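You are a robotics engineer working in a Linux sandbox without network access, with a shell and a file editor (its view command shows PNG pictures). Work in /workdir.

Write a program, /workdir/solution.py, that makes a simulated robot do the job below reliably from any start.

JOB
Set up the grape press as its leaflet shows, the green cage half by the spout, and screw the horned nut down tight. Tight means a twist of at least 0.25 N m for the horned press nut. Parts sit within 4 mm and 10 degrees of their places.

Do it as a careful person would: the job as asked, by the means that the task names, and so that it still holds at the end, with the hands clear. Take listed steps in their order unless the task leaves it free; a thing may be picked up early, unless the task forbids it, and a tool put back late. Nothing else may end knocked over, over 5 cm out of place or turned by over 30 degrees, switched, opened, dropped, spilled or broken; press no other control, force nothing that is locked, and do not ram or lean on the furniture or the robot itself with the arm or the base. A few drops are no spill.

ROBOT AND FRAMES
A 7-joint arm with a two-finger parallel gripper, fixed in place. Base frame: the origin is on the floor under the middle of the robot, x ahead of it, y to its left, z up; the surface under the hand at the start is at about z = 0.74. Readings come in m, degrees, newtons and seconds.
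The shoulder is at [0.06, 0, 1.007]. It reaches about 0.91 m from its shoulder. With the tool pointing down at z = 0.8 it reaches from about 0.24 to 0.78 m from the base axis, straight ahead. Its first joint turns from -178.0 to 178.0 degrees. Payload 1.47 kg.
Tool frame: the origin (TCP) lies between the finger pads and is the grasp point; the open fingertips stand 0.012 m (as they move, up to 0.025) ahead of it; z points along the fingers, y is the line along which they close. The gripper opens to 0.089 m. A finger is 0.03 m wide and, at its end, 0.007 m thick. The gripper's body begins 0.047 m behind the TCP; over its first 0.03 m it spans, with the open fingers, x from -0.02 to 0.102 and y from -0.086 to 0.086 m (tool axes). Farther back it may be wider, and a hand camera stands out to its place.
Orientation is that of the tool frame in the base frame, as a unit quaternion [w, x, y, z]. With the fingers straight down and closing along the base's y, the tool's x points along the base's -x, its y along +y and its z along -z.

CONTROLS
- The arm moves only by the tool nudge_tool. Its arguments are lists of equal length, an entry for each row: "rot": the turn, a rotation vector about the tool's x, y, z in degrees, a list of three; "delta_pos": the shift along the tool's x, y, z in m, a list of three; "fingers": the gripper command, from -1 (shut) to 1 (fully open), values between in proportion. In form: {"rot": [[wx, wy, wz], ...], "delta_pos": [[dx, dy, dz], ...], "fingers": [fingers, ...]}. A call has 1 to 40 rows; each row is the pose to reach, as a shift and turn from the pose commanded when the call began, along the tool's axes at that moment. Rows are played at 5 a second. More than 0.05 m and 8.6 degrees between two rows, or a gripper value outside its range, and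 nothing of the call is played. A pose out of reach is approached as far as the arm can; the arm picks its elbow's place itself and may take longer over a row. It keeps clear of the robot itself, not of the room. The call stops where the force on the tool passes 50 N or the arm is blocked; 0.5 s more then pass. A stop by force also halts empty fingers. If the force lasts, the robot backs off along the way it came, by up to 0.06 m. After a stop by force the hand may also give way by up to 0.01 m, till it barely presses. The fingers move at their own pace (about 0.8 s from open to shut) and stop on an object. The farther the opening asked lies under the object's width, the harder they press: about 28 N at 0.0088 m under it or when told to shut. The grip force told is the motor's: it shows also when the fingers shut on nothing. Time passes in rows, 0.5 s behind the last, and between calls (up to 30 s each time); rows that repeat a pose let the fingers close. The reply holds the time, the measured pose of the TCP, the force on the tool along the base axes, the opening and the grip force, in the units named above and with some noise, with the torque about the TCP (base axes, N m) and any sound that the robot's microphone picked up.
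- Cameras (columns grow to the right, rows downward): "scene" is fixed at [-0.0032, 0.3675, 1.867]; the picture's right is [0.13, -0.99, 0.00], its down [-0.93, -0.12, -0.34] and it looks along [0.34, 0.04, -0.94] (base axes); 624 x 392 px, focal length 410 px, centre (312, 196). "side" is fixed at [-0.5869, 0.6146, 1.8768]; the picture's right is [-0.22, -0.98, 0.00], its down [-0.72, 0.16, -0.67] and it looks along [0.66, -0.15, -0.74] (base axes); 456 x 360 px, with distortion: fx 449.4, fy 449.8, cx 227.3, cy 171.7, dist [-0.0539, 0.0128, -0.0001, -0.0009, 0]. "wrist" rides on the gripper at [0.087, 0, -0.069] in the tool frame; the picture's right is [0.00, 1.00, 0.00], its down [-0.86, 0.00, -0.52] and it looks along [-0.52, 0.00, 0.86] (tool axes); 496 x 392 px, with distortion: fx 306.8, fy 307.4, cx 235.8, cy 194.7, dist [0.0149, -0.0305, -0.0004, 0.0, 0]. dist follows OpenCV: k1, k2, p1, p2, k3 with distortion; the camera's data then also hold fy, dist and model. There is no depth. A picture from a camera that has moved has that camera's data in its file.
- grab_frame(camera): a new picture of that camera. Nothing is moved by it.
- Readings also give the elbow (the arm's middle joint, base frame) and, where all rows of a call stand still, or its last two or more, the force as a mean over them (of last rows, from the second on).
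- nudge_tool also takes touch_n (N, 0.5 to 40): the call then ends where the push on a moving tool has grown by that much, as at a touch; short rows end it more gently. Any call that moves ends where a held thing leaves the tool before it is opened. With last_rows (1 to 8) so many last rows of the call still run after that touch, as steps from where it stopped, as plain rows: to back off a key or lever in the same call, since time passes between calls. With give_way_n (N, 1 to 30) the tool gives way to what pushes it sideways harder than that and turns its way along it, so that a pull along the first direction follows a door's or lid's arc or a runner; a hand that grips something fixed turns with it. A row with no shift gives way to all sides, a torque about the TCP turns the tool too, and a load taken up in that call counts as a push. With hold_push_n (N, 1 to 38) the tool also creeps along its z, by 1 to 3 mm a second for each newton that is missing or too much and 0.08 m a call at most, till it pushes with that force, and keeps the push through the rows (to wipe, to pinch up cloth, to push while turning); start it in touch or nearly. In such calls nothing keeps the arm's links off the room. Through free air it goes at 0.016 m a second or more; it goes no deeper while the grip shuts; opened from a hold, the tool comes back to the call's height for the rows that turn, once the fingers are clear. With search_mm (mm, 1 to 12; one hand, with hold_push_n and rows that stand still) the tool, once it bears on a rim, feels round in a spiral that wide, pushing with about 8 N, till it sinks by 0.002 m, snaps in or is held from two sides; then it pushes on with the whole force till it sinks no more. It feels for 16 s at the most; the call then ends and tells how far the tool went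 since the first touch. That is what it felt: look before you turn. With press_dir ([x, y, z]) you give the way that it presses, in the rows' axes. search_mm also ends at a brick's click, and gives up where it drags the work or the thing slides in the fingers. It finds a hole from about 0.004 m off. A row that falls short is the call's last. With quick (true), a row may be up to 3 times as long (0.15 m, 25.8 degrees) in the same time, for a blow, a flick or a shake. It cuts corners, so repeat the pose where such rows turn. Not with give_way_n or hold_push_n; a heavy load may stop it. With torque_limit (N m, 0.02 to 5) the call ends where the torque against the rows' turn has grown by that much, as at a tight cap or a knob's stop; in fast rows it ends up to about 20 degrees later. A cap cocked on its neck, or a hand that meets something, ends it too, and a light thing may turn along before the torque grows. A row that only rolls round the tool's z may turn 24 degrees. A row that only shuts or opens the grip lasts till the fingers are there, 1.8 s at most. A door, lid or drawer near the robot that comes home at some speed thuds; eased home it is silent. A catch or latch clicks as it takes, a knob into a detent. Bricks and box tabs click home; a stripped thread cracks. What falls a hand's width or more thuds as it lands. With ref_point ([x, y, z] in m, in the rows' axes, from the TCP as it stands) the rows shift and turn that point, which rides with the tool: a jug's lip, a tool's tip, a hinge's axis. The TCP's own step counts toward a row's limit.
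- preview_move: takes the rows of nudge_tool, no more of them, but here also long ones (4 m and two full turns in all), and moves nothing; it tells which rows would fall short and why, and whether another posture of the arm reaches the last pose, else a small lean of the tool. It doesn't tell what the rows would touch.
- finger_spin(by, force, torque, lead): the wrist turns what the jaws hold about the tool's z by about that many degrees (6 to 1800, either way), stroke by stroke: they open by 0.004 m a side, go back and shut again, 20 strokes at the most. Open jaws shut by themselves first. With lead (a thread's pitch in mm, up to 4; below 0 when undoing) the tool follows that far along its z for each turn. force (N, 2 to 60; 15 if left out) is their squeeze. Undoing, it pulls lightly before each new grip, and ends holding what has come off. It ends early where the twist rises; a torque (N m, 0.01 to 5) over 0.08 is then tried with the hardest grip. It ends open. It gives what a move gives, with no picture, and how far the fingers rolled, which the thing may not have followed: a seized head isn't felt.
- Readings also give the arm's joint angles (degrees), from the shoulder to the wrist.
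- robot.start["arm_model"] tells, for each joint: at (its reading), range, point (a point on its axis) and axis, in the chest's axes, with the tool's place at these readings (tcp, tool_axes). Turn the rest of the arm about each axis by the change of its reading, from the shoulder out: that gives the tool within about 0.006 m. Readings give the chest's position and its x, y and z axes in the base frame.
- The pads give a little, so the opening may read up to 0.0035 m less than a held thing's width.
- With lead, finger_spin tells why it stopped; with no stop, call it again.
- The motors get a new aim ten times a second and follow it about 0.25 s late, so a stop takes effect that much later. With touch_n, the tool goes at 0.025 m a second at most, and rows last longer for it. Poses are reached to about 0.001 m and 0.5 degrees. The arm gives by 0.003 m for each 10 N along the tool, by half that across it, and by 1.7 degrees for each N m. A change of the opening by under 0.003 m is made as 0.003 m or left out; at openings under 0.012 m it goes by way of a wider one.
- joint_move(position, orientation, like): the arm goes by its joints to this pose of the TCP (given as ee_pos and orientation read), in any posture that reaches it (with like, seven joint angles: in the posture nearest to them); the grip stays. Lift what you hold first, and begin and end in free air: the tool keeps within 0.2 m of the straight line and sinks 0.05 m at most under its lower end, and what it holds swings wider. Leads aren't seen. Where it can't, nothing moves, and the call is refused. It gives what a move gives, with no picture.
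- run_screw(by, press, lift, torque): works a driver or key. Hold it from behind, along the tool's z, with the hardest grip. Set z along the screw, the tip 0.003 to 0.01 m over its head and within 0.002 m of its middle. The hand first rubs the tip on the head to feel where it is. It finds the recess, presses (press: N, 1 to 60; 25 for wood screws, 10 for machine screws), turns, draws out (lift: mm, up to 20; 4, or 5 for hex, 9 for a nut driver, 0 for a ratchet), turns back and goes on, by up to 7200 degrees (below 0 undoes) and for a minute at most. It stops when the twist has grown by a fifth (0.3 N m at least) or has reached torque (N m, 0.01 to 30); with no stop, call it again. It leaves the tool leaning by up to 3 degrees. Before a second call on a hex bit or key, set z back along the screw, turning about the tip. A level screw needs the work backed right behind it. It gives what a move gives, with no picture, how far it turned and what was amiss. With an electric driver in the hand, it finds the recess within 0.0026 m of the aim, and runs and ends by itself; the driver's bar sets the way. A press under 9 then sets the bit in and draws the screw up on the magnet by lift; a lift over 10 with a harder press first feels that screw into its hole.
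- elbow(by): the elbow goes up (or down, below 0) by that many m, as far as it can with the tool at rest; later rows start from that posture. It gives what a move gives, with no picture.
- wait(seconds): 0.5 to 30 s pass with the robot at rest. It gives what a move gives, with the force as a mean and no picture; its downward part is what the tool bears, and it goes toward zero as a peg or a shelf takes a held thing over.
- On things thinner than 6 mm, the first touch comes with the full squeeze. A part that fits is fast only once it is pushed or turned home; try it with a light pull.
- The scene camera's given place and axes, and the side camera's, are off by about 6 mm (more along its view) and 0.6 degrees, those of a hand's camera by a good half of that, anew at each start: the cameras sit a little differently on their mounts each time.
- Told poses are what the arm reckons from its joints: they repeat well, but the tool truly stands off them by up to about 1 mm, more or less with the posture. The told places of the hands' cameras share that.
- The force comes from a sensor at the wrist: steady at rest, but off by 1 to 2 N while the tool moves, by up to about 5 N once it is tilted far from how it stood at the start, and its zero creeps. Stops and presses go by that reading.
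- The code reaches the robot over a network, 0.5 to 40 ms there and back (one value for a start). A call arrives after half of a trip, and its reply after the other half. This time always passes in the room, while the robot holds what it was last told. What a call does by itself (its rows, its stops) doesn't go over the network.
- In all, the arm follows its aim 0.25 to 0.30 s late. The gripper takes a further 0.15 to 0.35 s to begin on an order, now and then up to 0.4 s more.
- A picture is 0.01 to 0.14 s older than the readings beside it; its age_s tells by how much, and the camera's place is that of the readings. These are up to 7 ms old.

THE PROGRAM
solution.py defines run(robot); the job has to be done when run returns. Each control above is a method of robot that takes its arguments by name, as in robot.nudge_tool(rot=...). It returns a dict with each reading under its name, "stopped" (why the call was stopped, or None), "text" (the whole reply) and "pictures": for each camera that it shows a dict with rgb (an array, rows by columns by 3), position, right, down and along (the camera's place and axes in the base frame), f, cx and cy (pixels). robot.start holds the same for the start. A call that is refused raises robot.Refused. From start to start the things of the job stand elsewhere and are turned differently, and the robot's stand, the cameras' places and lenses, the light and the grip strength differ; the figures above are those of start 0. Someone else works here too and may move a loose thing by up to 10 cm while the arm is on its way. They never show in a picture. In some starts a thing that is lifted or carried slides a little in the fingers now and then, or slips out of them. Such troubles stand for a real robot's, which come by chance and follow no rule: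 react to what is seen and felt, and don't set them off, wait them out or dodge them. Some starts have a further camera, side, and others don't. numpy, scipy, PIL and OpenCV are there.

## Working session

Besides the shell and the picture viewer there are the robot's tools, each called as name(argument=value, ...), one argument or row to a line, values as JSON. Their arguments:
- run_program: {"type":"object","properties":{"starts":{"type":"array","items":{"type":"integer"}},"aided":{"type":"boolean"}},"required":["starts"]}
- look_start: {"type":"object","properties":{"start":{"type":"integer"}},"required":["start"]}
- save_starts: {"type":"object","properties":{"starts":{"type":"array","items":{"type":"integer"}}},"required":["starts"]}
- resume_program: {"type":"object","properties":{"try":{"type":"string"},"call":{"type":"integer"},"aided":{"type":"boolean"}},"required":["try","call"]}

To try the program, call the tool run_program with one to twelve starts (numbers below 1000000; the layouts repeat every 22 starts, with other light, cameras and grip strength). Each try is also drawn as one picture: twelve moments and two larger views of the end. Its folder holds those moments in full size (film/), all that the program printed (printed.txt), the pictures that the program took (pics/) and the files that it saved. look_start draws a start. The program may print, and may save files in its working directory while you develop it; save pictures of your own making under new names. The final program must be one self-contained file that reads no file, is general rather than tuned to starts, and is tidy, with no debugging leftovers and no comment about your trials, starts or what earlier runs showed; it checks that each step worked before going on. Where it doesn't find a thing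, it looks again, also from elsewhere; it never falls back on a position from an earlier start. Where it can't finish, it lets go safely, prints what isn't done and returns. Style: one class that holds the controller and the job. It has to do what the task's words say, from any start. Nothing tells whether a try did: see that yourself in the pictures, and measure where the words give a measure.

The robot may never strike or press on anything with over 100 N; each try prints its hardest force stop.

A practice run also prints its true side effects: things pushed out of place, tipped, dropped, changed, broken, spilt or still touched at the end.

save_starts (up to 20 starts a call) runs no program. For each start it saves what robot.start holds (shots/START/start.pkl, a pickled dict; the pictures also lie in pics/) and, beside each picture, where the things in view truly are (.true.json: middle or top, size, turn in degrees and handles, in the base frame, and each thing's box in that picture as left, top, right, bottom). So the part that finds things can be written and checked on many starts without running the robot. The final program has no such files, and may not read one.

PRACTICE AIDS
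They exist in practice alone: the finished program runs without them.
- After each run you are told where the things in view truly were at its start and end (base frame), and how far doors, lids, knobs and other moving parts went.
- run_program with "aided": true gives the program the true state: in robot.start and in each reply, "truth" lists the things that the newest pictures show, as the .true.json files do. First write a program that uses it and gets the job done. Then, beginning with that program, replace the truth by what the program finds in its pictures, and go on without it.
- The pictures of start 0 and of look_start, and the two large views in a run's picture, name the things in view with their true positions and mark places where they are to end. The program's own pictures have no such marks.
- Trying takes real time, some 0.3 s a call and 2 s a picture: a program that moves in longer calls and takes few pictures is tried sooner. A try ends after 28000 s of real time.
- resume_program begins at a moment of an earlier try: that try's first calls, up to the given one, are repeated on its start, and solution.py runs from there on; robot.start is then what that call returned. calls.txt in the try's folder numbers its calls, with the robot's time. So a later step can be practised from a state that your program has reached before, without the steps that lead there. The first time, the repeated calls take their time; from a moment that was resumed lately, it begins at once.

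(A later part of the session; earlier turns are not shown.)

```bash
cd /workdir && cat src/a_geometry.py src/b_vision.py
```

```text
"""Sets up the grape press as its leaflet shows and screws the horned nut down tight.

Every part is known by a small model of its edges. The wrist camera finds the parts, and the
models are fitted to its pictures before each grasp, in the hand and after each placing.
Models are written in mm, poses are 4 x 4 matrices in m, and angles are in degrees.
"""
from collections import Counter
from functools import lru_cache
from itertools import islice, product
from types import SimpleNamespace as Bag

import cv2
import numpy as np
from numpy.linalg import inv, norm
from scipy.ndimage import maximum_filter1d
from scipy.spatial import ConvexHull
from scipy.spatial.transform import Rotation

MM = 0.001


# ---------------------------------------------------------------- poses

def frame(x=0.0, y=0.0, z=0.0, yaw=0.0, pitch=0.0, roll=0.0):
    """A pose from a place in mm and three angles."""
    pose = np.eye(4)
    pose[:3, :3] = Rotation.from_euler("ZYX", [yaw, pitch, roll], degrees=True).as_matrix()
    pose[:3, 3] = np.array([x, y, z]) * MM
    return pose


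def twist(x):
    """A pose from a shift in mm and a rotation vector."""
    pose = np.eye(4)
    pose[:3, :3] = cv2.Rodrigues(np.radians(x[3:6]))[0]
    pose[:3, 3] = np.asarray(x[:3]) * MM
    return pose


def untwist(pose):
    return np.r_[pose[:3, 3] / MM, Rotation.from_matrix(pose[:3, :3]).as_rotvec(degrees=True)]


def shifted(pose, by):
    """The pose moved along the base axes by so many mm."""
    return frame(*by) @ pose


def raised(pose, mm):
    return shifted(pose, (0, 0, mm))


def downward(x, y, z, yaw=0.0, lean=0.0):
    """A tool pose pointing down, its camera toward yaw, its wrist leaning to the camera's side."""
    return frame(x, y, z, yaw, lean, 180)


def apply(pose, points):
    return np.asarray(points) @ pose[:3, :3].T + pose[:3, 3]


def level(pose, about):
    """The pose set upright by a turn about one of its own places, which is given as a pose."""
    upright = frame(yaw=heading(pose[:, 0]))
    upright[:3, 3] = apply(pose, about[:3, 3]) - apply(upright, about[:3, 3])
    return upright


def unit(v):
    return v / (norm(v, axis=-1, keepdims=True) + 1e-12)


def between(p, q, spacing):
    return np.linspace(p, q, int(norm(q - p) / spacing) + 2)


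def heading(v):
    return np.degrees(np.arctan2(v[1], v[0]))


def tilt(pose):
    return np.degrees(np.arccos(np.clip(pose[2, 2], -1, 1)))


def wrap(angle, period=360):
    return (angle + period / 2) % period - period / 2


def polar(r, angles, z=0.0, at=(0, 0)):
    a = np.radians(np.atleast_1d(angles))
    return np.c_[at[0] + r * np.cos(a), at[1] + r * np.sin(a), np.full(len(a), z)]


# ---------------------------------------------------------------- models
# A model is a list of pieces. An "edge" piece holds samples of [point, direction, radius]; a
# radius makes the sample the outline of a round body. A "solid" piece is a convex body.

def line(p, q, r=0.0):
    p, q = np.array(p, float), np.array(q, float)
    n = max(3, round(norm(q - p) / 3))
    points = np.linspace(p, q, 2 * n + 1)[1::2]
    return [("edge", np.c_[points, np.tile(unit(q - p), (n, 1)), np.full(n, r)])]


def path(*points):
    return [piece for p, q in zip(points, points[1:]) for piece in line(p, q)]


def arc(r, z, at=(0, 0), span=(0, 360)):
    turn = span[1] - span[0]
    n = round(max(r * np.radians(turn) / 3, turn / 22))
    a = np.linspace(*span, 2 * n + 1)[1::2]
    return [("edge", np.c_[polar(r, a, z, at), polar(1, a + 90), np.zeros(n)])]


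def rod(p, q, r):
    return line(p, q, r) + line(p, q, -r)


def solid(points):
    return [("solid", np.array(points, float))]


def ball(centre, r):
    axes = polar(1, np.arange(0, 360, 30))
    body = np.r_[axes, axes[:, [0, 2, 1]], axes[:, [2, 0, 1]]] * r + centre
    return [("edge", np.c_[np.tile(centre, (12, 1)), axes, np.full(12, r)])] + solid(body)


def column(r, z0, z1, at=(0, 0), span=(0, 360)):
    a = np.linspace(*span, 25)
    return solid(np.r_[polar(r, a, z0, at), polar(r, a, z1, at)])


def drum(r, z0, z1, at=(0, 0)):
    return arc(r, z0, at) + arc(r, z1, at) + rod((*at, z0), (*at, z1), r) + column(r, z0, z1, at)


def corners(x, y, z, yaw=0.0):
    ring = [(x[0], y[0]), (x[1], y[0]), (x[1], y[1]), (x[0], y[1])]
    return apply(frame(yaw=yaw), [(*corner, height) for height in z for corner in ring])


def slab(x, y, z, yaw=0.0):
    return solid(corners(x, y, z, yaw))


def box(x, y, z, yaw=0.0):
    c = corners(x, y, z, yaw)
    posts = [piece for p, q in zip(c[:4], c[4:]) for piece in line(p, q)]
    return path(*c[:4], c[0]) + path(*c[4:], c[4]) + posts + solid(c)


def surface(body, spacing):
    """Points spread over the faces of a convex body."""
    faces = body.points[ConvexHull(body.points).simplices]
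    return np.vstack([between(a, end, spacing) for a, b, c in faces for end in between(b, c, spacing)])


def thinned(points, cell):
    return points[np.sort(np.unique(points // cell, axis=0, return_index=True)[1])]


def shape(pieces):
    """Turns pieces into edge samples, convex bodies, points all over them and points in them, in m."""
    edges = np.vstack([a for kind, a in pieces if kind == "edge"] + [np.zeros((0, 7))])
    bodies = []
    for points in (a * MM for kind, a in pieces if kind == "solid"):
        planes = np.unique(ConvexHull(points).equations.round(6), axis=0)
        middle = (points.min(0) + points.max(0)) / 2
        bodies.append(Bag(points=points, planes=planes, middle=middle,
                          radius=norm(points - middle, axis=1).max()))
    edges = edges * [MM, MM, MM, 1, 1, 1, MM]
    points = thinned(np.vstack([edges[:, :3], *(surface(body, 9 * MM) for body in bodies)]), 3 * MM)
    core = np.vstack([(body.points + body.middle) / 2 for body in bodies] + [np.zeros((0, 3))])
    return Bag(edges=edges, bodies=bodies, points=points, core=thinned(core, 3 * MM),
               middle=(points.min(0) + points.max(0)) / 2)


FLOOR, SPINDLE_TOP = 36.2, 182


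def press_model():
    """The base: the origin is on the table under the spindle, x points to the spout."""
    top = 51.3
    m = arc(106, top, span=(11.4, 348.6)) + arc(100.7, top, span=(7.7, 352.3))
    m += arc(98.8, FLOOR, span=(7.7, 352.3)) + column(105, 31.5, FLOOR)
    for a in range(18, 350, 12):
        m += slab((101, 105.7), (-11, 11), (31.5, top), a)
    for s in (1, -1):
        rim = [(104, 20.9), (140, 20.9), (140, 13.4), (120.6, 13.4), (120.6, 17.7), (115.5, 17.7),
               (115.5, 13.4), (100, 13.4)]
        m += path(*[(x, s * y, top) for x, y in rim])
        m += path((104, s * 13.4, FLOOR), (140, s * 13.4, FLOOR), (140, s * 13.4, top))
        m += path((104, s * 20.9, 32), (140, s * 20.9, 32), (140, s * 20.9, top))
        m += slab((100, 140), (s * 13.4, s * 20.9), (32, top))
    m += line((140, -13.4, FLOOR), (140, 13.4, FLOOR)) + line((140, -20.9, 32), (140, 20.9, 32))
    m += slab((100, 140), (-20.9, 20.9), (32, FLOOR))
    m += arc(5.4, SPINDLE_TOP) + rod((0, 0, FLOOR), (0, 0, SPINDLE_TOP - 3), 7.7)
    m += column(7.7, FLOOR, SPINDLE_TOP)
    for foot in polar(106, (60, 180, 300)):
        m += arc(16.8, 5, foot[:2]) + column(16.8, 0, 5, foot[:2])
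    for stud in polar(87.5, (40, 140, 220, 320)):
        m += column(3.5, FLOOR, FLOOR + 8, stud[:2])
    return m


def board_model():
    """The origin is the middle of the notch, x points to the knob."""
    m = column(68, 0, 14, span=(-89, 89))
    for z in (0, 14):
        m += arc(68, z, span=(-89, 89)) + arc(14, z, span=(-86, 86))
        m += line((1, 14, z), (1, 68, z)) + line((1, -14, z), (1, -68, z))
    m += line((1, 68, 0), (1, 68, 14)) + line((1, -68, 0), (1, -68, 14))
    return m + drum(8.8, 26, 33, (42, 0)) + arc(6.5, 14, (42, 0)) + column(6.5, 14, 26, (42, 0))


def cage_model(lug):
    """The origin is on the cage's axis, x points to the middle of the wall."""
    m = []
    for k in range(10):
        c = corners((72, 80), (-10, 10), (0, 82), (k - 4.5) * 18)
        m += path(*c[4:], c[4]) + line(c[1], c[2]) + line(c[0], c[3]) + solid(c)
        for i in {0: (0, 1), 9: (2, 3)}.get(k, ()):
            m += line(c[i], c[i + 4])
    for z in (12, 24, 60, 72):
        m += arc(82.4, z, span=(-80, 80))
    for y in (96, -96):
        m += drum(8, lug, lug + 20, (0, y)) + arc(3.7, lug + 20, (0, y))
    return m


def nut_model():
    m = drum(19, 3, 20.4) + arc(16, 23.4) + arc(8.35, 23.4) + column(16, 0, 23.4)
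    for s in (1, -1):
        m += rod((s * 19, 0, 13.4), (s * 32, 0, 13.4), 5.4) + ball((s * 47, 0, 31.5), 7.7)
        m += rod((s * 38, 0, 16), (s * 42, 0, 22), 5.4) + slab((s * 19, s * 42), (-4, 4), (9, 18))
    return m


def pin_model():
    m = arc(6.5, 77) + rod((0, 0, 66), (0, 0, 75), 8) + column(8, 66, 76)
    m += arc(6.5, 46.6) + rod((0, 0, 46.6), (0, 0, 62), 6.5) + column(6.5, 46.6, 66)
    return m + rod((0, 0, 3), (0, 0, 46.6), 3) + column(3, 0, 46.6)


SHAPES = {name: shape(model) for name, model in dict(
    press=press_model(),
    rack=box((-67, 67), (-24, 24), (0, 30)),
    strainer=box((-2.9, 2.9), (-16.2, 16.2), (28, 39)) + box((-1.55, 1.55), (-17, 17), (0, 28)),
    sleeve=drum(12, 0, 60) + arc(8.5, 60),
    board=board_model(),
    block=box((-49.85, 49.85), (-11.85, 11.85), (0, 24)),
    black=cage_model(23),
    green=cage_model(45),
    pin=pin_model(),
    plate=(box((-42, 42), (-24, 24), (0, 9)) + arc(21, 9) + arc(18, 20) + arc(8.9, 20)
           + column(18, 9, 20)),
    ring=drum(17.7, 0, 9) + arc(8.6, 9),
    nut=nut_model(),
).items()}


# ---------------------------------------------------------------- the hand

CAMERA = frame(86.6, 0, -69.8, pitch=-31.17) @ frame(yaw=90)
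OPEN = 88.9
OPEN_FINGERS = shape([piece for s in (1, -1) for piece in (
    line((-14.2, s * 44.45, 7), (-14.2, s * 44.45, -17))
    + line((-10, s * 44.45, 10.2), (11, s * 44.45, 10.2))
    + path(*[(14, s * y, 11.6) for y in (47, 48, 49, 50)])
    + line((16, s * 51.5, 7), (16, s * 51.5, -5)))])


def fingertip(opening):
    """How far the fingertips stand ahead of the TCP at this opening, in mm."""
    return np.sqrt(55 ** 2 - (opening / 2 - 9) ** 2) - 29.9


@lru_cache(maxsize=None)
def hand_shape(opening):
    """The gripper and its camera in the tool frame, with points spread over their faces."""
    h, t = opening / 2, fingertip(opening)
    elbow = (52 + 0.76 * h, -37 - 0.7 * h)
    m = []
    for s in (1, -1):
        for half, section in (
                (15.7, [(h, t), (h + 7, t), (h + 7, t - 42), (h, t - 42)]),
                (8.5, [(h + 7, t - 9), (h + 13, t - 9), (h + 13, t - 42), (h + 7, t - 42)]),
                (14.5, [(h, t - 42), (h + 14, t - 40), elbow, (45, -90), (12, -75)])):
            m += solid([(x, s * y, z) for x in (-half, half) for y, z in section])
    fingers = shape(m)
    m += solid(np.r_[corners((-22, 31), (-51, 51), [-44]), corners((-39, 39), (-47, 47), [-150])])
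    m += slab((-59, -30), (-19, 19), (-119, -78)) + slab((70, 108), (-23, 23), (-99, -63))
    m += slab((30, 80), (-12, 12), (-125, -77)) + slab((-45, 45), (-45, 45), (-230, -150))
    tips = [body.points for body in fingers.bodies] + [surface(body, 4 * MM) for body in fingers.bodies]
    points = np.vstack([*tips, shape(m).points])
    return Bag(fingers=fingers, points=thinned(points, np.where(points[:, 2:] > -20 * MM, 2.5, 7) * MM))


def gap(points, things, limit=30.0, overhangs=False):
    """How near the points come to the things, in mm (below 0 inside, at most limit).

    The room under a thing counts as taken, as it is for what comes from above, unless
    overhangs is set.
    """
    for thing in things:
        normals_of = thing.pose[:3, :3].T
        for body in thing.shape.bodies:
            middle = apply(thing.pose, body.middle)
            near = points[norm(points[:, :2] - middle[:2], axis=1) < body.radius + max(limit, 0) * MM]
            if len(near):
                normals = body.planes[:, :3] @ normals_of
                distance = (near - thing.pose[:3, 3]) @ normals.T + body.planes[:, 3]
                sides = overhangs | (normals[:, 2] > -0.7)
                limit = min(limit, distance[:, sides].max(1).min() / MM)
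    return limit


def relief(things, middle, margin, cell=3 * MM, size=440):
    """Gives a function that tells the height of what stands under points, or margin cells from them."""
    low = middle[:2] - cell * size / 2
    heights = np.full((size, size), middle[2], np.float32)
    for thing, body in ((thing, body) for thing in things for body in thing.shape.bodies):
        points, mask = apply(thing.pose, body.points), np.zeros((size, size), np.uint8)
        rim = ((points[:, :2] - low) / cell)[:, ::-1].round().astype(np.int32)
        i, j = np.nonzero(cv2.fillConvexPoly(mask, cv2.convexHull(rim), 1))
        normals = body.planes[:, :3] @ thing.pose[:3, :3].T
        up = normals[:, 2] > 0.2
        under = np.c_[np.c_[i, j] * cell + low, np.zeros(len(i))] - thing.pose[:3, 3]
        tops = -(under @ normals[up].T + body.planes[up, 3]) / normals[up, 2]
        heights[i, j] = np.maximum(heights[i, j], tops.min(1, initial=points[:, 2].max()))
    heights = cv2.dilate(heights, cv2.getStructuringElement(cv2.MORPH_ELLIPSE, (2 * margin + 1,) * 2))

    def height(points):
        cells = np.clip(((points[..., :2] - low) / cell).round().astype(int), 0, size - 1)
        return heights[cells[..., 0], cells[..., 1]]

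    return height


# ---------------------------------------------------------------- the arm

def arm_from(start):
    model, chest = start["arm_model"], np.array(start["chest position"])
    tool = np.eye(4)
    tool[:3, :3] = Rotation.from_matrix(np.transpose(model["tool_axes"])).as_matrix()
    tool[:3, 3] = chest + model["tcp"]
    limits = np.array(model["range"])
    limits[3], limits[5, 0] = (25, 168), 7    # the elbow stays bent, the hand clear of the arm
    return Bag(at=np.array(model["at"]), limits=limits, tool=tool,
               points=chest + model["point"], axes=unit(np.array(model["axis"])), known={})


def bearing(arm, place):
    return heading(place - arm.points[0])


def posture(arm, pose, reserve=5):
    """The joint angles, with the elbow up, that reach the pose with so many degrees to spare;
    else None."""
    key = (pose.round(4) + 0.0).tobytes()
    if key not in arm.known:
        arm.known[key] = solve_posture(arm, pose)
    angles = arm.known[key]
    inside = (angles > arm.limits[:, 0] + reserve) & (angles < arm.limits[:, 1] - reserve)
    return angles if inside.all() else None


def forward(arm, angles):
    """The tool's pose at these joint angles, and a point and the axis of each joint."""
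    chain, joints = np.eye(4), []
    for point, axis, turn in zip(arm.points, arm.axes, angles - arm.at):
        joints.append((apply(chain, point), chain[:3, :3] @ axis))
        joint = twist(np.r_[0, 0, 0, axis * turn])
        joint[:3, 3] = point - joint[:3, :3] @ point
        chain = chain @ joint
    return chain @ arm.tool, np.array(joints)


def solve_posture(arm, pose):
    facing = bearing(arm, pose[:3, 3])
    angles = np.array([facing, 10, 0, 80, 0, 90, wrap(facing - heading(pose[:3, 0]))])
    free = [0, 1, 3, 4, 5, 6]
    for _ in range(15):
        now, joints = forward(arm, angles)
        error = np.r_[pose[:3, 3] - now[:3, 3],
                      Rotation.from_matrix(pose[:3, :3] @ now[:3, :3].T).as_rotvec()]
        if norm(error) < 1e-4:
            angles[6] = wrap(angles[6])
            return angles
        points, axes = joints[free].transpose(1, 0, 2)
        slopes = np.c_[np.cross(axes, now[:3, 3] - points), axes].T
        step = np.degrees(np.linalg.solve(slopes.T @ slopes + 1e-6 * np.eye(6), slopes.T @ error))
        angles[free] += step * min(1, 25 / abs(step).max())
    return angles * np.nan


# ---------------------------------------------------------------- pictures

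def make_view(picture, tcp=None, opening=None):
    """Prepares a picture; for the wrist camera, the TCP's place and the opening come with it."""
    rgb = cv2.GaussianBlur(picture["rgb"].astype(np.float32), (0, 0), 0.7)
    mix = np.array([[0.3, 0.5, 0.2], [0.8, -0.8, 0], [0.35, 0.35, -0.7]], np.float32)
    pose, tool = np.eye(4), None
    axes = np.c_[picture["right"], picture["down"], picture["along"]]
    pose[:3, :3] = Rotation.from_matrix(axes).as_matrix()
    pose[:3, 3] = picture["position"]
    if tcp is not None:
        tool = pose @ inv(CAMERA)
        tool[:3, 3] = tcp
    return Bag(rgb=rgb, tone=rgb @ mix.T, pose=pose, tool=tool, opening=opening,
               focal=np.array([picture["f"], picture.get("fy", picture["f"])]),
               centre=np.array([picture["cx"], picture["cy"]]),
               dist=picture.get("dist", np.zeros(5)))


def project(view, points):
    """Pixels of points that are given in the camera's frame."""
    x, y = np.clip(points[:, :2] / np.maximum(points[:, 2:], 0.01), -3, 3).T
    k1, k2, p1, p2, k3 = view.dist
    s = np.minimum(x * x + y * y, 1.5)
    gain = 1 + s * (k1 + s * (k2 + s * k3))
    return np.c_[x * gain + 2 * p1 * x * y + p2 * (s + 2 * x * x),
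                 y * gain + 2 * p2 * x * y + p1 * (s + 2 * y * y)] * view.focal + view.centre


def sample(image, pixels):
    pixels = pixels.astype(np.float32)
    return cv2.remap(image, pixels[..., 0], pixels[..., 1], cv2.INTER_LINEAR,
                     borderMode=cv2.BORDER_REPLICATE)


def outline(edges, pose):
    """Points and directions of a model's edges as a camera sees them; pose is in its frame."""
    points, along = apply(pose, edges[:, :3]), edges[:, 3:6] @ pose[:3, :3].T
    return points + edges[:, 6:] * unit(np.cross(along, points)), along


def hidden(points, model, pose, skin=0.4 * MM):
    """Which points lie behind the model; points and pose are in the camera's frame."""
    back = inv(pose)
    eye, points = back[:3, 3], apply(back, points)
    rays, out = unit(points - eye), np.zeros(len(points), bool)
    for body in model.bodies:
        to_body = body.middle - eye
        i = np.flatnonzero(~out & (to_body @ to_body - (rays @ to_body) ** 2 < body.radius ** 2))
        if len(i):
            near = points[i] @ body.planes[:, :3].T + body.planes[:, 3] + skin
            far = body.planes[:, :3] @ eye + body.planes[:, 3] + skin
            t = near / (near - far + 1e-12)
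            enter = np.where(near > 0, np.where(far > 0, 2.0, t), 0.0).max(1)
            leave = np.where((near <= 0) & (far > 0), t, 1.0).min(1)
            out[i] = enter < leave
    return out


def in_sight(view, points, covers=()):
    """Which points (camera frame) show in the picture, past the fingers and (model, pose) covers."""
    pixels, size = project(view, points), np.array(view.rgb.shape[1::-1])
    ok = (points[:, 2] > 0.03) & (pixels > 4).all(1) & (pixels < size - 5).all(1)
    if view.tool is not None:
        fingers = hand_shape(round(view.opening)).fingers
        ok[ok] = ~hidden(points[ok], fingers, inv(view.pose) @ view.tool, -1.2 * MM)
    for model, pose in covers:
        ok[ok] = ~hidden(points[ok], model, pose)
    return ok


def visible_edges(view, model, pose, covers):
    points, along = outline(model.edges, pose)
    broadside = norm(np.cross(along, unit(points)), axis=1) > 0.15
    return model.edges[broadside & in_sight(view, points, [(model, pose), *covers])]


def search_edges(view, edges, pose, reach):
    """Looks across each model edge, up to reach pixels, for the nearest clear edge of the picture."""
    points, along = outline(edges, pose)
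    pixels = project(view, points)
    along = unit(project(view, points + along * 1e-4) - pixels)
    normal = along[:, ::-1] * [1, -1]
    steps = np.arange(-reach - 1.0, reach + 1.1, 0.5)
    across = pixels[:, None] + steps[None, :, None] * normal[:, None]
    tone = sum(sample(view.tone, across + k * along[:, None]) for k in (-1.2, 0, 1.2)) / 3
    slope = norm(tone[:, 2:] - tone[:, :-2], axis=2)
    left, mid, right, steps = slope[:, :-2], slope[:, 1:-1], slope[:, 2:], steps[2:-2]
    clarity = np.where((mid >= left) & (mid > right), mid ** 2 / (mid ** 2 + 25), 0)
    best = (clarity * mid ** 0.25 * np.exp(-1.5 * (steps / reach) ** 2)).argmax(1)
    pick = np.arange(len(pixels)), best
    peak = np.clip((right - left)[pick] / ((2 * mid - left - right)[pick] + 1e-6), -1, 1)
    return pixels, normal, steps[best] + 0.25 * peak, clarity[pick]


def fit_edges(sights, poses, spread, reaches=(6, 4, 3, 2, 2)):
    """Finds the parameters x for which the models' edges lie on the edges of the pictures.

    sights lists (view, model, covers), poses(x) gives each model's pose in its camera, and
    spread tells how far from zero each parameter is expected. The result holds x and, for each
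    sight, the number of edge samples in view and the share of them that the picture supports.
    """
    spread = np.maximum(np.asarray(spread, float), 1e-6)
    x = np.zeros(len(spread))
    support = np.zeros(len(sights))
    for reach in reaches:
        now = poses(x)
        edges = [visible_edges(view, model, pose, covers)
                 for (view, model, covers), pose in zip(sights, now)]
        count = np.array([len(e) for e in edges])
        used = np.flatnonzero(count)
        if count.sum() < 8:
            return Bag(x=x, count=count, support=support * 0, mean=0.0)
        found = [search_edges(sights[i][0], edges[i], now[i], reach) for i in used]
        pixels, normal, offset, clarity = (np.concatenate(a) for a in zip(*found))

        def across(moved):
            parts = [project(sights[i][0], outline(edges[i], moved[i])[0]) for i in used]
            return ((np.vstack(parts) - pixels) * normal).sum(1)

        slopes = np.array([across(poses(x + d / 100)) * 100 if d.max() > 1e-5 else offset * 0
                           for d in np.diag(spread)]).T
        step = np.zeros(len(x))
        for scale in reach * np.array([1.0, 0.5, 0.3, 0.2, 0.2]):
            weight = clarity / (1 + ((offset - slopes @ step) / scale) ** 2) ** 2
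            step = np.linalg.solve((slopes.T * weight) @ slopes + np.eye(len(x)),
                                   slopes.T @ (weight * offset) - x / spread)
        x = x + step * spread
    agree = clarity * (abs(offset - slopes @ step) < 0.9)
    support[used] = [a.mean() for a in np.split(agree, np.cumsum(count[used])[:-1])]
    return Bag(x=x, count=count, support=support, mean=float(agree.mean()))
```

```bash
cd /workdir && cat src/c_find.py
```

```text
# ---------------------------------------------------------------- finding parts

def kind(count, colour, face, period, proof, foot=0):
    """count: how many there are; face: the height of the face that shows from above;
    period: the turn after which it looks the same (0 if round); proof: the least sum of
    likeness and edge support that counts as found; foot: its height over the table."""
    return Bag(count=count, colour=colour, face=face, period=period, proof=proof, foot=foot)


KINDS = dict(press=kind(1, "red", 46, 360, 1.9), green=kind(1, "wood", 82, 360, 1.3),
             black=kind(1, "wood", 82, 360, 1.3), board=kind(2, "wood", 14, 360, 1.75),
             block=kind(6, "wood", 24, 180, 2.05), rack=kind(1, "wood", 30, 180, 2.0),
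             plate=kind(1, "red", 13, 180, 1.7), nut=kind(1, "dark", 22, 180, 1.5),
             strainer=kind(1, "shiny", 39, 180, 1.8, foot=16), pin=kind(2, "shiny", 77, 0, 1.8),
             ring=kind(1, "shiny", 9, 0, 1.9), sleeve=kind(1, "hollow", 60, 0, 1.7))
RACKED = ("pin", "strainer")
CELL = 2 * MM


def colour_map(view, name):
    """How well each pixel has the named colour (0 to 1), judged against the table's own."""
    r, g, b = np.log(view.rgb + 8).transpose(2, 0, 1)
    layers = np.array([r - b, r - 2 * g + b, (r + g + b) / 3])
    upper = layers[:, :len(r) * 5 // 8].reshape(3, -1)
    table = np.median(upper[:, upper[0] <= np.percentile(upper[0], 35)], axis=1)
    warm, red, light = layers - table[:, None, None]

    def ramp(values, low, high):
        return np.clip((values - low) / (high - low), 0, 1)

    return dict(red=lambda: ramp(red, 0.2, 0.35),
                wood=lambda: ramp(warm, 0.3, 0.5) * ramp(red, 0.42, 0.27),
                green=lambda: ramp(red, -0.15, -0.3) * ramp(light, 0.2, 0),
                shiny=lambda: np.maximum(ramp(red, -0.2, -0.33), ramp(light, 0.25, 0.42)),
                dark=lambda: ramp(light, -0.15, -0.4) * ramp(warm, 0.6, 0.4),
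                white=lambda: ramp(light, 0.3, 0.4) * ramp(warm, 0.6, 0.5),
                hollow=lambda: ramp(light, -0.5, -1.0))[name]().astype(np.float32)


def mosaic(views, colour, height):
    """Lays the views flat on a level plane. The layers are the colour and the edges' direction."""
    feet = [view.pose[:3, 3] + view.pose[:3, 2] * (height - view.pose[2, 3]) / view.pose[2, 2]
            for view in views]
    extent = [min(0.9, 0.85 * norm(foot - view.pose[:3, 3])) for foot, view in zip(feet, views)]
    low = np.min([foot[:2] - e for foot, e in zip(feet, extent)], axis=0)
    high = np.max([foot[:2] + e for foot, e in zip(feet, extent)], axis=0)
    total = np.zeros((*((high - low) / CELL + 2).astype(int), 4), np.float32)
    for view, foot, e in zip(views, feet, extent):
        (i, j), n = ((foot[:2] - e - low) / CELL).astype(int), int(2 * e / CELL)
        grid = np.stack(np.mgrid[i:i + n, j:j + n], axis=2).reshape(-1, 2) * CELL + low
        points = apply(inv(view.pose), np.c_[grid, np.full(len(grid), height)])
        pixels = project(view, points).reshape(n, n, 2)
        steepness = (view.pose[2, 3] - height) / norm(points, axis=1)
        weight = (in_sight(view, points) * steepness ** 6).reshape(n, n, 1)
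        dx, dy = np.gradient(sample(view.tone, pixels), axis=(0, 1))
        energy = (dx * dx + dy * dy).sum(2) + 30
        layers = [sample(colour_map(view, colour), pixels), (dx * dx - dy * dy).sum(2) / energy,
                  2 * (dx * dy).sum(2) / energy, np.ones((n, n))]
        total[i:i + n, j:j + n] += np.dstack(layers) * weight
    return total[..., :3] / (total[..., 3:] + 0.002), low


@lru_cache(maxsize=None)
def template(name, yaw):
    """What the mosaic looks like round a part that stands at this yaw."""
    model, face, turn = SHAPES[name], KINDS[name].face * MM, frame(yaw=yaw)
    half = int(norm(model.points[:, :2], axis=1).max() / CELL) + 6
    inside = np.zeros((2 * half + 1, 2 * half + 1), np.uint8)
    for body in model.bodies:
        if -0.012 < body.points[:, 2].max() - face < 0.018:
            rim = apply(turn, body.points)[:, 1::-1] / CELL + half
            cv2.fillConvexPoly(inside, cv2.convexHull((rim * 16).astype(np.int32)), 1, shift=4)
    core = cv2.erode(inside, np.ones((2, 2) if name == "nut" else (3, 3), np.uint8))
    around = cv2.dilate(inside, np.ones((9, 9), np.uint8)) - cv2.dilate(inside, np.ones((3, 3), np.uint8))
    layers = np.zeros((*inside.shape, 3), np.float32)
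    layers[..., 0] = core / core.sum() - 0.7 * around / around.sum()
    above = frame(z=-5000) @ turn
    points, along = outline(model.edges, above)
    keep = (abs(points[:, 2] + 5 - face) < 0.0095) & (abs(along[:, 2]) < 0.5)
    keep[keep] = ~hidden(points[keep], model, above)
    angle = 2 * np.arctan2(along[keep, 1], along[keep, 0])
    i, j = (points[keep, :2] / CELL + half).round().astype(int).T
    np.add.at(layers[..., 1:], (i, j), -np.c_[np.cos(angle), np.sin(angle)] / keep.sum())
    return layers


def candidates(name, views, table, most):
    """The places where the views look most like this part, as (score, pose), the best first."""
    part = KINDS[name]
    layers, low = mosaic(views, part.colour, table + (part.foot + part.face) * MM)
    yaws = np.arange(0, part.period, 5) if part.period else [0]
    half = len(template(name, 0)) // 2
    layers = np.pad(layers, ((half, half), (half, half), (0, 0)))
    best, turned = -np.inf, 0
    for yaw in yaws:
        score = cv2.matchTemplate(layers, template(name, yaw), cv2.TM_CCORR)
        best, turned = np.maximum(best, score), np.where(score > best, yaw, turned)
    found = []
    for _ in range(most):
        i, j = np.unravel_index(best.argmax(), best.shape)
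        x, y = (low + np.array([i, j]) * CELL) / MM
        found.append((float(best[i, j]), frame(x, y, table / MM + part.foot, turned[i, j])))
        best[max(0, i - 8):i + 9, max(0, j - 8):j + 9] = -1
    return found


def fit_part(name, pose, views, others, spread, reaches=(5, 4, 3, 2, 2)):
    """Refines a part's pose in the views; others are the things that may hide it. The spread
    is that of the shifts and turns along the base axes."""
    backs, origin = [inv(view.pose) for view in views], frame(*pose[:3, 3] / MM)
    turned = inv(origin) @ pose
    sights = [(view, SHAPES[name], [(o.shape, back @ o.pose) for o in others])
              for view, back in zip(views, backs)]
    fit = fit_edges(sights, lambda x: np.array(backs) @ (origin @ twist(x) @ turned), spread, reaches)
    fit.pose = origin @ twist(fit.x) @ turned
    return fit


def greenness(pose, views):
    """How green the places are where the green cage half has its lugs."""
    lugs = np.vstack([polar(6, range(0, 360, 45), 65, (0, y)) for y in (96, -96)]) * MM
    values = [[0.0]]
    for view in views:
        points = apply(inv(view.pose) @ pose, lugs)
        colours = sample(colour_map(view, "green"), project(view, points)[None])[0]
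        values.append(colours[in_sight(view, points)])
    return np.concatenate(values).mean()


def leaflet_shape(views, press):
    """A body round the white sheet that leans away behind the press, in the press's frame."""
    layers, low = mosaic(views, "white", press[2, 3])
    white = cv2.morphologyEx((layers[..., 0] > 0.6).astype(np.uint8), cv2.MORPH_OPEN, np.ones((5, 5)))
    cells = np.argwhere(white) * CELL + low
    foot = apply(inv(press), np.c_[cells, np.full(len(cells), press[2, 3])]) / MM
    foot = foot[foot[:, 0] < -125]
    if len(foot) < 200:
        return None
    foot = foot[ConvexHull(foot[:, :2]).vertices]
    return shape(solid(np.r_[foot, foot + (-120, 0, 270)]))


# ---------------------------------------------------------------- finding parts that have fallen

RESTS = dict(strainer=(85,), sleeve=(0, 90), board=(0, 150), block=(0, 90), black=(0, 90, -90),
             green=(0, 90, -90), pin=(86,), plate=(0, 180), ring=(0, 90), nut=(0, 180))
TIPS = [np.eye(4)] + [twist(np.r_[0, 0, 0, axis]) for angle in (10, 20, 32, 45, 60)
                      for axis in polar(angle, range(0, 360, 30))]


def traces(name, view, things, blur):
    """What the picture shows that no known thing explains: in two layers the direction of edges,
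    as a doubled angle, and in a third the colour of the part that is sought."""
    dy, dx = np.gradient(view.tone, axis=(0, 1))
    energy = (dx * dx + dy * dy).sum(2) + 12
    colour = np.full_like(energy, 0.6) if name == "sleeve" else colour_map(view, KINDS[name].colour)
    field = np.dstack([(dx * dx - dy * dy).sum(2) / energy, 2 * (dx * dy).sum(2) / energy, colour])
    covers = [(thing.shape, inv(view.pose) @ thing.pose) for thing in things]
    for model, pose in covers:
        for pixel in project(view, outline(visible_edges(view, model, pose, covers), pose)[0]):
            cv2.circle(field, pixel.round().astype(int).tolist(), 2, (0, 0, 0.3), -1)
    paper = cv2.morphologyEx(colour_map(view, "white"), cv2.MORPH_OPEN, np.ones((15, 15)))
    field *= 1 - cv2.dilate(paper, np.ones((9, 9)))[..., None]
    return cv2.GaussianBlur(np.pad(field[1:-1, 1:-1], ((1, 1), (1, 1), (0, 0))), (0, 0), blur)


@lru_cache(maxsize=None)
def aspect(name, eye):
    """Points (from the middle) and directions of the edges that show from this side of a part."""
    model = SHAPES[name]
    pose = frame(*-(model.middle + 0.33 * unit(np.array(eye))) / MM)
    points, along = outline(model.edges, pose)
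    keep = np.flatnonzero(~hidden(points, model, pose) & (norm(np.cross(along, unit(points)), axis=1) > 0.3))
    keep = keep[::len(keep) // 70 + 1]
    return points[keep] - pose[:3, 3] - model.middle, along[keep]


def agreement(name, turn, middles, views, fields):
    """How well the traces match a part with this orientation and its middle at these places."""
    total, centre, model = 0.0, middles.mean(0), SHAPES[name]
    core = model.core[::len(model.core) // 20 + 1] - model.middle
    for view, field in zip(views, fields):
        back = inv(view.pose)
        eye = (unit((view.pose[:3, 3] - centre) @ turn) * 5).round()
        points, along, inner = (a @ (back[:3, :3] @ turn).T for a in (*aspect(name, tuple(eye)), core))
        near, n = points + apply(back, centre), len(points)
        angle = 2 * np.arctan2(*(project(view, near + along * MM) - project(view, near)).T[::-1])
        pixels = project(view, (apply(back, middles)[:, None] + np.r_[points, inner]).reshape(-1, 3))
        found = sample(field, pixels.reshape(len(middles), -1, 2))
        total = total - (found[:, :n, 0] @ np.cos(angle) + found[:, :n, 1] @ np.sin(angle)) / (n + 15)
        total = total + 0.5 * np.minimum(found[:, n:, 2].mean(1), 0.7) - 0.3
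    return total / len(views)


def resting_poses(name, views, things, centre, reach=25):
    """Lets the part come to rest in many ways on the table and the things round the centre, and
    gives the poses that match the pictures best."""
    model, cell = SHAPES[name], 3 * MM
    rim = int(norm(model.points - model.middle, axis=1).max() / cell) + 2
    span = np.arange(-2 * reach - rim, 2 * reach + rim + 1) * cell
    grid = np.stack(np.meshgrid(span, span, indexing="ij"), axis=2) + centre[:2]
    ground = relief(things, centre, 0)(grid)
    windows = np.lib.stride_tricks.sliding_window_view(ground, (4 * reach + 1,) * 2)[..., ::2, ::2]
    places, floor = grid[rim:-rim:2, rim:-rim:2].reshape(-1, 2), windows[rim - 1:rim + 2, rim - 1:rim + 2]
    floors = (np.full(len(places), centre[2]), floor.min((0, 1)).ravel())
    fields = [traces(name, view, things, 2.5) for view in views]
    body, found = thinned(model.points, max(5, rim / 3) * MM) - model.middle, []
    for pitch in RESTS[name]:
        for yaw in range(0, 360 if pitch else KINDS[name].period or 1, 12):
            turns_by = [(tip @ frame(yaw=yaw, pitch=pitch))[:3, :3] for tip in TIPS]
            heights = []
            for turn in turns_by:
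                points = body @ turn.T
                i, j = (points[:, :2] / cell).round().astype(int).T + rim
                heights.append((windows[i, j] - points[:, 2, None, None].astype(np.float32)).max(0).ravel())
            tips, depth = np.argmin(heights, 0), -(body @ turns_by[0][2]).min()
            trials = [(turns_by[k], np.c_[places, heights[k]][(tips == k) | (k == 0)]) for k in range(len(TIPS))]
            trials += [(turns_by[0], np.c_[places, z + depth][heights[0] > z + depth + 4 * MM]) for z in floors]
            for turn, middles in (trial for trial in trials if len(trial[1])):
                scores = agreement(name, turn, middles, views, fields)
                found += [(scores[k], turn, middles[k]) for k in np.argsort(-scores)[:4]]
    poses = []
    for score, turn, middle in sorted(found, key=lambda item: -item[0])[:400]:
        pose = np.eye(4)
        pose[:3, :3], pose[:3, 3] = turn, middle - turn @ model.middle
        if all(abs(apply(pose, body[::7]) - apply(other, body[::7])).max() > 12 * MM for other in poses):
            poses.append(pose)
    return poses[:20]


def standard(name, pose):
    """Of the poses in which a part looks the same, the one most upright; if it is round and
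    does not stand, with its y level."""
    middle = frame(*SHAPES[name].middle / MM)
    rolls = dict(block=(0, 90, 180, 270), ring=(0, 180), sleeve=(0, 180)).get(name, (0,))
    pose = min((pose @ middle @ frame(roll=roll) @ inv(middle) for roll in rolls), key=tilt)
    if name == "strainer" and pose[2, 0] > 0:
        return pose @ frame(yaw=180)
    return pose if KINDS[name].period else pose @ frame(yaw=heading(-pose[2]))


def lookalikes(name, pose):
    """Poses close by, or turned over, that could be taken for this one."""
    over = frame(z=2 * dict(board=7, plate=4.5).get(name, SHAPES[name].middle[2] / MM), roll=180)
    aside = [shifted(pose, by) for by in polar(4, range(0, 360, 60))]
    return [pose @ over, pose @ frame(yaw=18), pose @ frame(yaw=-18), *aside]


def hunt(name, views, things, centre, guesses):
    """Fits of a part that may lie anyhow near the centre, which is on the table. Their proof
    tells how sure they are, and the best comes first."""
    views = [view for view in views if in_sight(view, apply(inv(view.pose), [centre]))[0]]
    views = sorted(views, key=lambda view: -unit(centre - view.pose[:3, 3]) @ view.pose[:3, 2])[:5]
    if len(views) < 2:
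        return []
    model, fields = SHAPES[name], [traces(name, view, things, 0.8) for view in views]

    def weigh(pose, stages):
        for spread, reaches in stages:
            fit = fit_part(name, pose, views, things, spread, reaches)
            pose = fit.pose = standard(name, fit.pose)
        in_view = min(1, fit.count.sum() / (0.45 * len(model.edges) * len(views)))
        core = apply(pose, model.core[::len(model.core) // 20 + 1])
        buried = np.mean([gap(point[None], things, 0, overhangs=True) < -1 for point in core])
        sunk = (centre[2] - apply(pose, model.points)[:, 2].min()) / MM
        fit.proof = (agreement(name, pose[:3, :3], apply(pose, [model.middle]), views, fields)[0]
                     + (fit.mean - 0.25) * in_view ** 0.5 - 0.15 * (pose[2, 2] < -0.3)
                     - max(0, buried - 0.2) - max(0, sunk - 3) / 10)
        return fit

    coarse, fine = ([5, 5, 3, 5, 5, 8], (7, 5, 3)), ([2, 2, 2, 4, 4, 4], (3, 2, 2))
    fits = [weigh(pose, [coarse, fine]) for pose in [*guesses, *resting_poses(name, views, things, centre)]]
    best = -np.inf
    while (fits := sorted(fits, key=lambda fit: -fit.proof))[0].proof > best + 0.02:
        best = fits[0].proof
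        fits += [weigh(pose, [fine, fine]) for pose in lookalikes(name, fits[0].pose)]
    return fits
```

```bash
cd /workdir && cat src/d_plan.py
```

```text
# ---------------------------------------------------------------- the leaflet's steps and the grips

def step(label, name, x=0.0, y=0.0, z=FLOOR, yaw=0.0, entry=0.0, lobby=(0, 0, 12)):
    """A part's seat in the press's frame. entry: how far above the seat it begins to go in;
    lobby: from where it comes to that point (x leads away from the spindle)."""
    away = heading((x, y)) if x or y else yaw
    return Bag(label=label, name=name, seat=frame(x, y, z, yaw), entry=entry,
               lobby=apply(frame(yaw=away), lobby) + (0, 0, entry))


BOARD_TOP = FLOOR + 14
PLATE_SEAT = BOARD_TOP + 3 * 24
NUT_SEAT = PLATE_SEAT + 29
THREAD_TOP = 163
STEPS = [
    step("strainer in the spout", "strainer", x=118.05, entry=15),
    step("sleeve on the spindle", "sleeve", entry=SPINDLE_TOP - FLOOR),
    step("back board", "board", yaw=180, lobby=(14, 0, 24)),
    step("front board", "board", lobby=(14, 0, 24)),
    *[step(f"block of layer {layer + 1}", "block", *polar(27, side + 90 * layer)[0, :2],
           z=BOARD_TOP + 24 * layer, yaw=90 * layer, lobby=(10, 0, 14))
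      for layer in range(3) for side in (90, 270)],
    step("black cage half", "black", yaw=180, lobby=(8, 0, 28)),
    step("green cage half", "green", lobby=(12, 0, 28)),
    step("first pin", "pin", y=96, z=FLOOR + 18.4, entry=46.6),
    step("second pin", "pin", y=-96, z=FLOOR + 18.4, entry=46.6),
    step("pressure plate", "plate", z=PLATE_SEAT, yaw=90, entry=SPINDLE_TOP - PLATE_SEAT),
    step("thrust ring", "ring", z=PLATE_SEAT + 20, entry=SPINDLE_TOP - PLATE_SEAT - 20),
    step("horned nut", "nut", z=THREAD_TOP, entry=SPINDLE_TOP - THREAD_TOP),
]


def grip(point, width, yaw, depth, lean=0.0, side=0.0, cost=0.0, roll=0.0):
    """A way to hold a part: its point lies between the pads, depth behind their ends and side
    toward the camera. tool and pads are poses in the part's frame; the fingers may close to
    within slack of the width."""
    pads = frame(*point, yaw) @ frame(roll=roll) @ downward(0, 0, 0, 0, lean)
    return Bag(tool=pads @ frame(-side, 0, depth - fingertip(width)), pads=pads, width=width,
               slack=3.5, cost=cost + abs(lean) / 30)


def grips(name):
    """The ways to hold this part with which it can be seated, each with a cost."""
    around, both = range(0, 360, 15), (0, 180)
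    if name == "strainer":
        return ([grip((0, 0, 33), 8, yaw + 90, 15) for yaw in both]
                + [grip((-2.5, 0, 36), 33, 180, 3, lean, -12, 4) for lean in (32, 38)])
    if name == "sleeve":
        return ([grip((0, 0, 50), 24, yaw, 9, lean, -4) for yaw in around for lean in (28, 33)]
                + [grip((0, 0, 50), 24, 180, 8, lean, -9, 4) for lean in (38, 45)])
    if name == "board":
        return [grip((42, 0, 29.5), 17.6, yaw, 13 - abs(lean) / 6, lean, cost=abs(wrap(yaw)) / 90)
                for yaw in around for lean in (8, 16, -10, -20, -30, -38)]
    if name == "block":
        return [grip((*polar(out, yaw)[0, :2], 20), 24, yaw, depth - 4, lean, cost=(19 - depth) / 5)
                for yaw in both for depth in (19, 14, 11, 8)
                for out, lean in ((40, 0), (35, 8), (29, 16), (40, -15), (-40, 0), (0, 0), (0, -20))]
    if name in ("green", "black"):
        return [grip((*polar(76.5, a)[0, :2], 72), 11, a + 90 + yaw, 12, lean, cost=abs(a) / 18)
                for a in (0, 9, -9, 27, -27, 45, -45) for yaw in both
                for lean in (0, -15, 15, -30, 30)]
    if name == "pin":
        return ([grip((0, 0, 71), 16, yaw, 17, side=side) for yaw in around for side in (5, -5)]
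                + [grip((0, 0, 71), 16, 180, 4.5, lean, -11, 4) for lean in (40, 47, 54)])
    if name == "plate":
        return [grip((0, 0, 5), 48, yaw, 3.5) for yaw in both]
    if name == "ring":
        return [grip((0, 0, 5), 36, yaw, 3.5) for yaw in around]
    return [grip((0, 0, 12), 38, yaw, 9.5) for yaw in both]


def rough_grips(name):
    """Ways to hold a part from any side, good enough to move it from where it lies badly."""
    around = range(0, 180, 30)
    pinches = dict(    # point, width, yaw, roll
        strainer=[((-2.5, 0, 26), 34, 0, 0), ((0, 0, 33), 8, 90, 0), ((0, 0, 8), 3, 90, 0)],
        sleeve=[((0, 0, z), 24, yaw, 0) for z in (10, 30, 50) for yaw in (0, 30, -30)],
        board=([((42, 0, 29.5), 17.6, yaw, 0) for yaw in around]
               + [((8, y, 7), 14, 0, 90) for y in (-40, 40)]),
        block=[((x, 0, 12), width, 0, roll) for x in (0, -22, 22, -42, 42)
               for width, roll in ((24, 0), (24, 90), (32, 45), (32, -45))],
        pin=[((0, 0, 69), 16, yaw, 0) for yaw in (0, 30, -30)] + [((0, 0, 28), 6, 0, 0)],
        plate=[((x, 0, 5), *way) for x in (-32, 32) for way in ((48, 0, 0), (9, 0, 90))] + [((0, 0, 5), 48, 0, 0)],
        ring=[((0, 0, 5), 36, yaw, 0) for yaw in around] + [((-10, 0, 4.5), 9, 0, 90)],
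        nut=[((0, 0, 12), 38, yaw, 0) for yaw in (0, 25, -25)] + [((0, 0, 12), 23, 0, 90)],
    ).get(name) or [((*polar(76.5, a)[0, :2], z), 12, a + 90, 0) for a in range(-81, 82, 18) for z in (10, 72)]
    ways = []
    for (point, width, yaw, roll), flip, lean in product(pinches, (0, 180), range(-180, 180, 15)):
        for depth, side in product((11, 7, 4.2, 1.8), (0, 11, -11)):
            way = grip(point, width, yaw, depth, lean, side, roll=roll + flip)
            way.cost = (12 / (depth + 2) + abs(side) / 20 + (abs(roll) == 45)
                        + norm(point - SHAPES[name].middle / MM) / 60)
            way.slack = 8
            ways.append(way)
    return ways


# The tilts at which a part may be left on the table, the best first. All other parts are flat
# and fall upright even from a steep tilt.
SET_DOWNS = dict(pin=(86,), strainer=(85,), sleeve=(0, 90), black=(0, 20), green=(0, 20))


def tipped(way, angle):
    """The turn that tilts a part by this angle so that the grip comes more from above."""
    axis = unit(np.cross((0, 0, 1), way.tool[:3, 2]) + way.tool[:3, 1] * 1e-3)
    return twist(np.r_[0, 0, 0, axis * angle])


def from_above(name, turn, way):
    """Whether a grip comes from above and clears both the table and the part, with the part
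    turned like this on the table."""
    pose, part = turn @ way.tool, Bag(shape=SHAPES[name], pose=turn)
    if pose[2, 2] > -0.55 or abs(pose[2, 1]) > 0.7:
        return False
    points = apply(pose, hand_shape(round(way.width + 5)).points)
    return (points[:, 2].min() > apply(turn, part.shape.points)[:, 2].min() + 0.8 * MM
            and gap(points, [part], 1, overhangs=True) > 0.5)


def turns(name):
    """The turns about its own axis that leave a part looking the same."""
    return range(0, 360, KINDS[name].period or 15)


def sits(name, pose, seat, leniency=1.0):
    """Whether a part at this pose is well within the tolerance of its seat."""
    middle = SHAPES[name].middle
    off = (apply(inv(seat) @ pose, middle) - middle) / MM
    period = KINDS[name].period
    turned = wrap(heading((inv(seat) @ pose)[:, 0]), period) if period else 0
    if name == "nut":
        off[2], turned = max(off[2], 0), 0
    return max(norm(off) / 3.3, abs(turned) / 7.5, tilt(inv(seat) @ pose) / 6) < leniency
```

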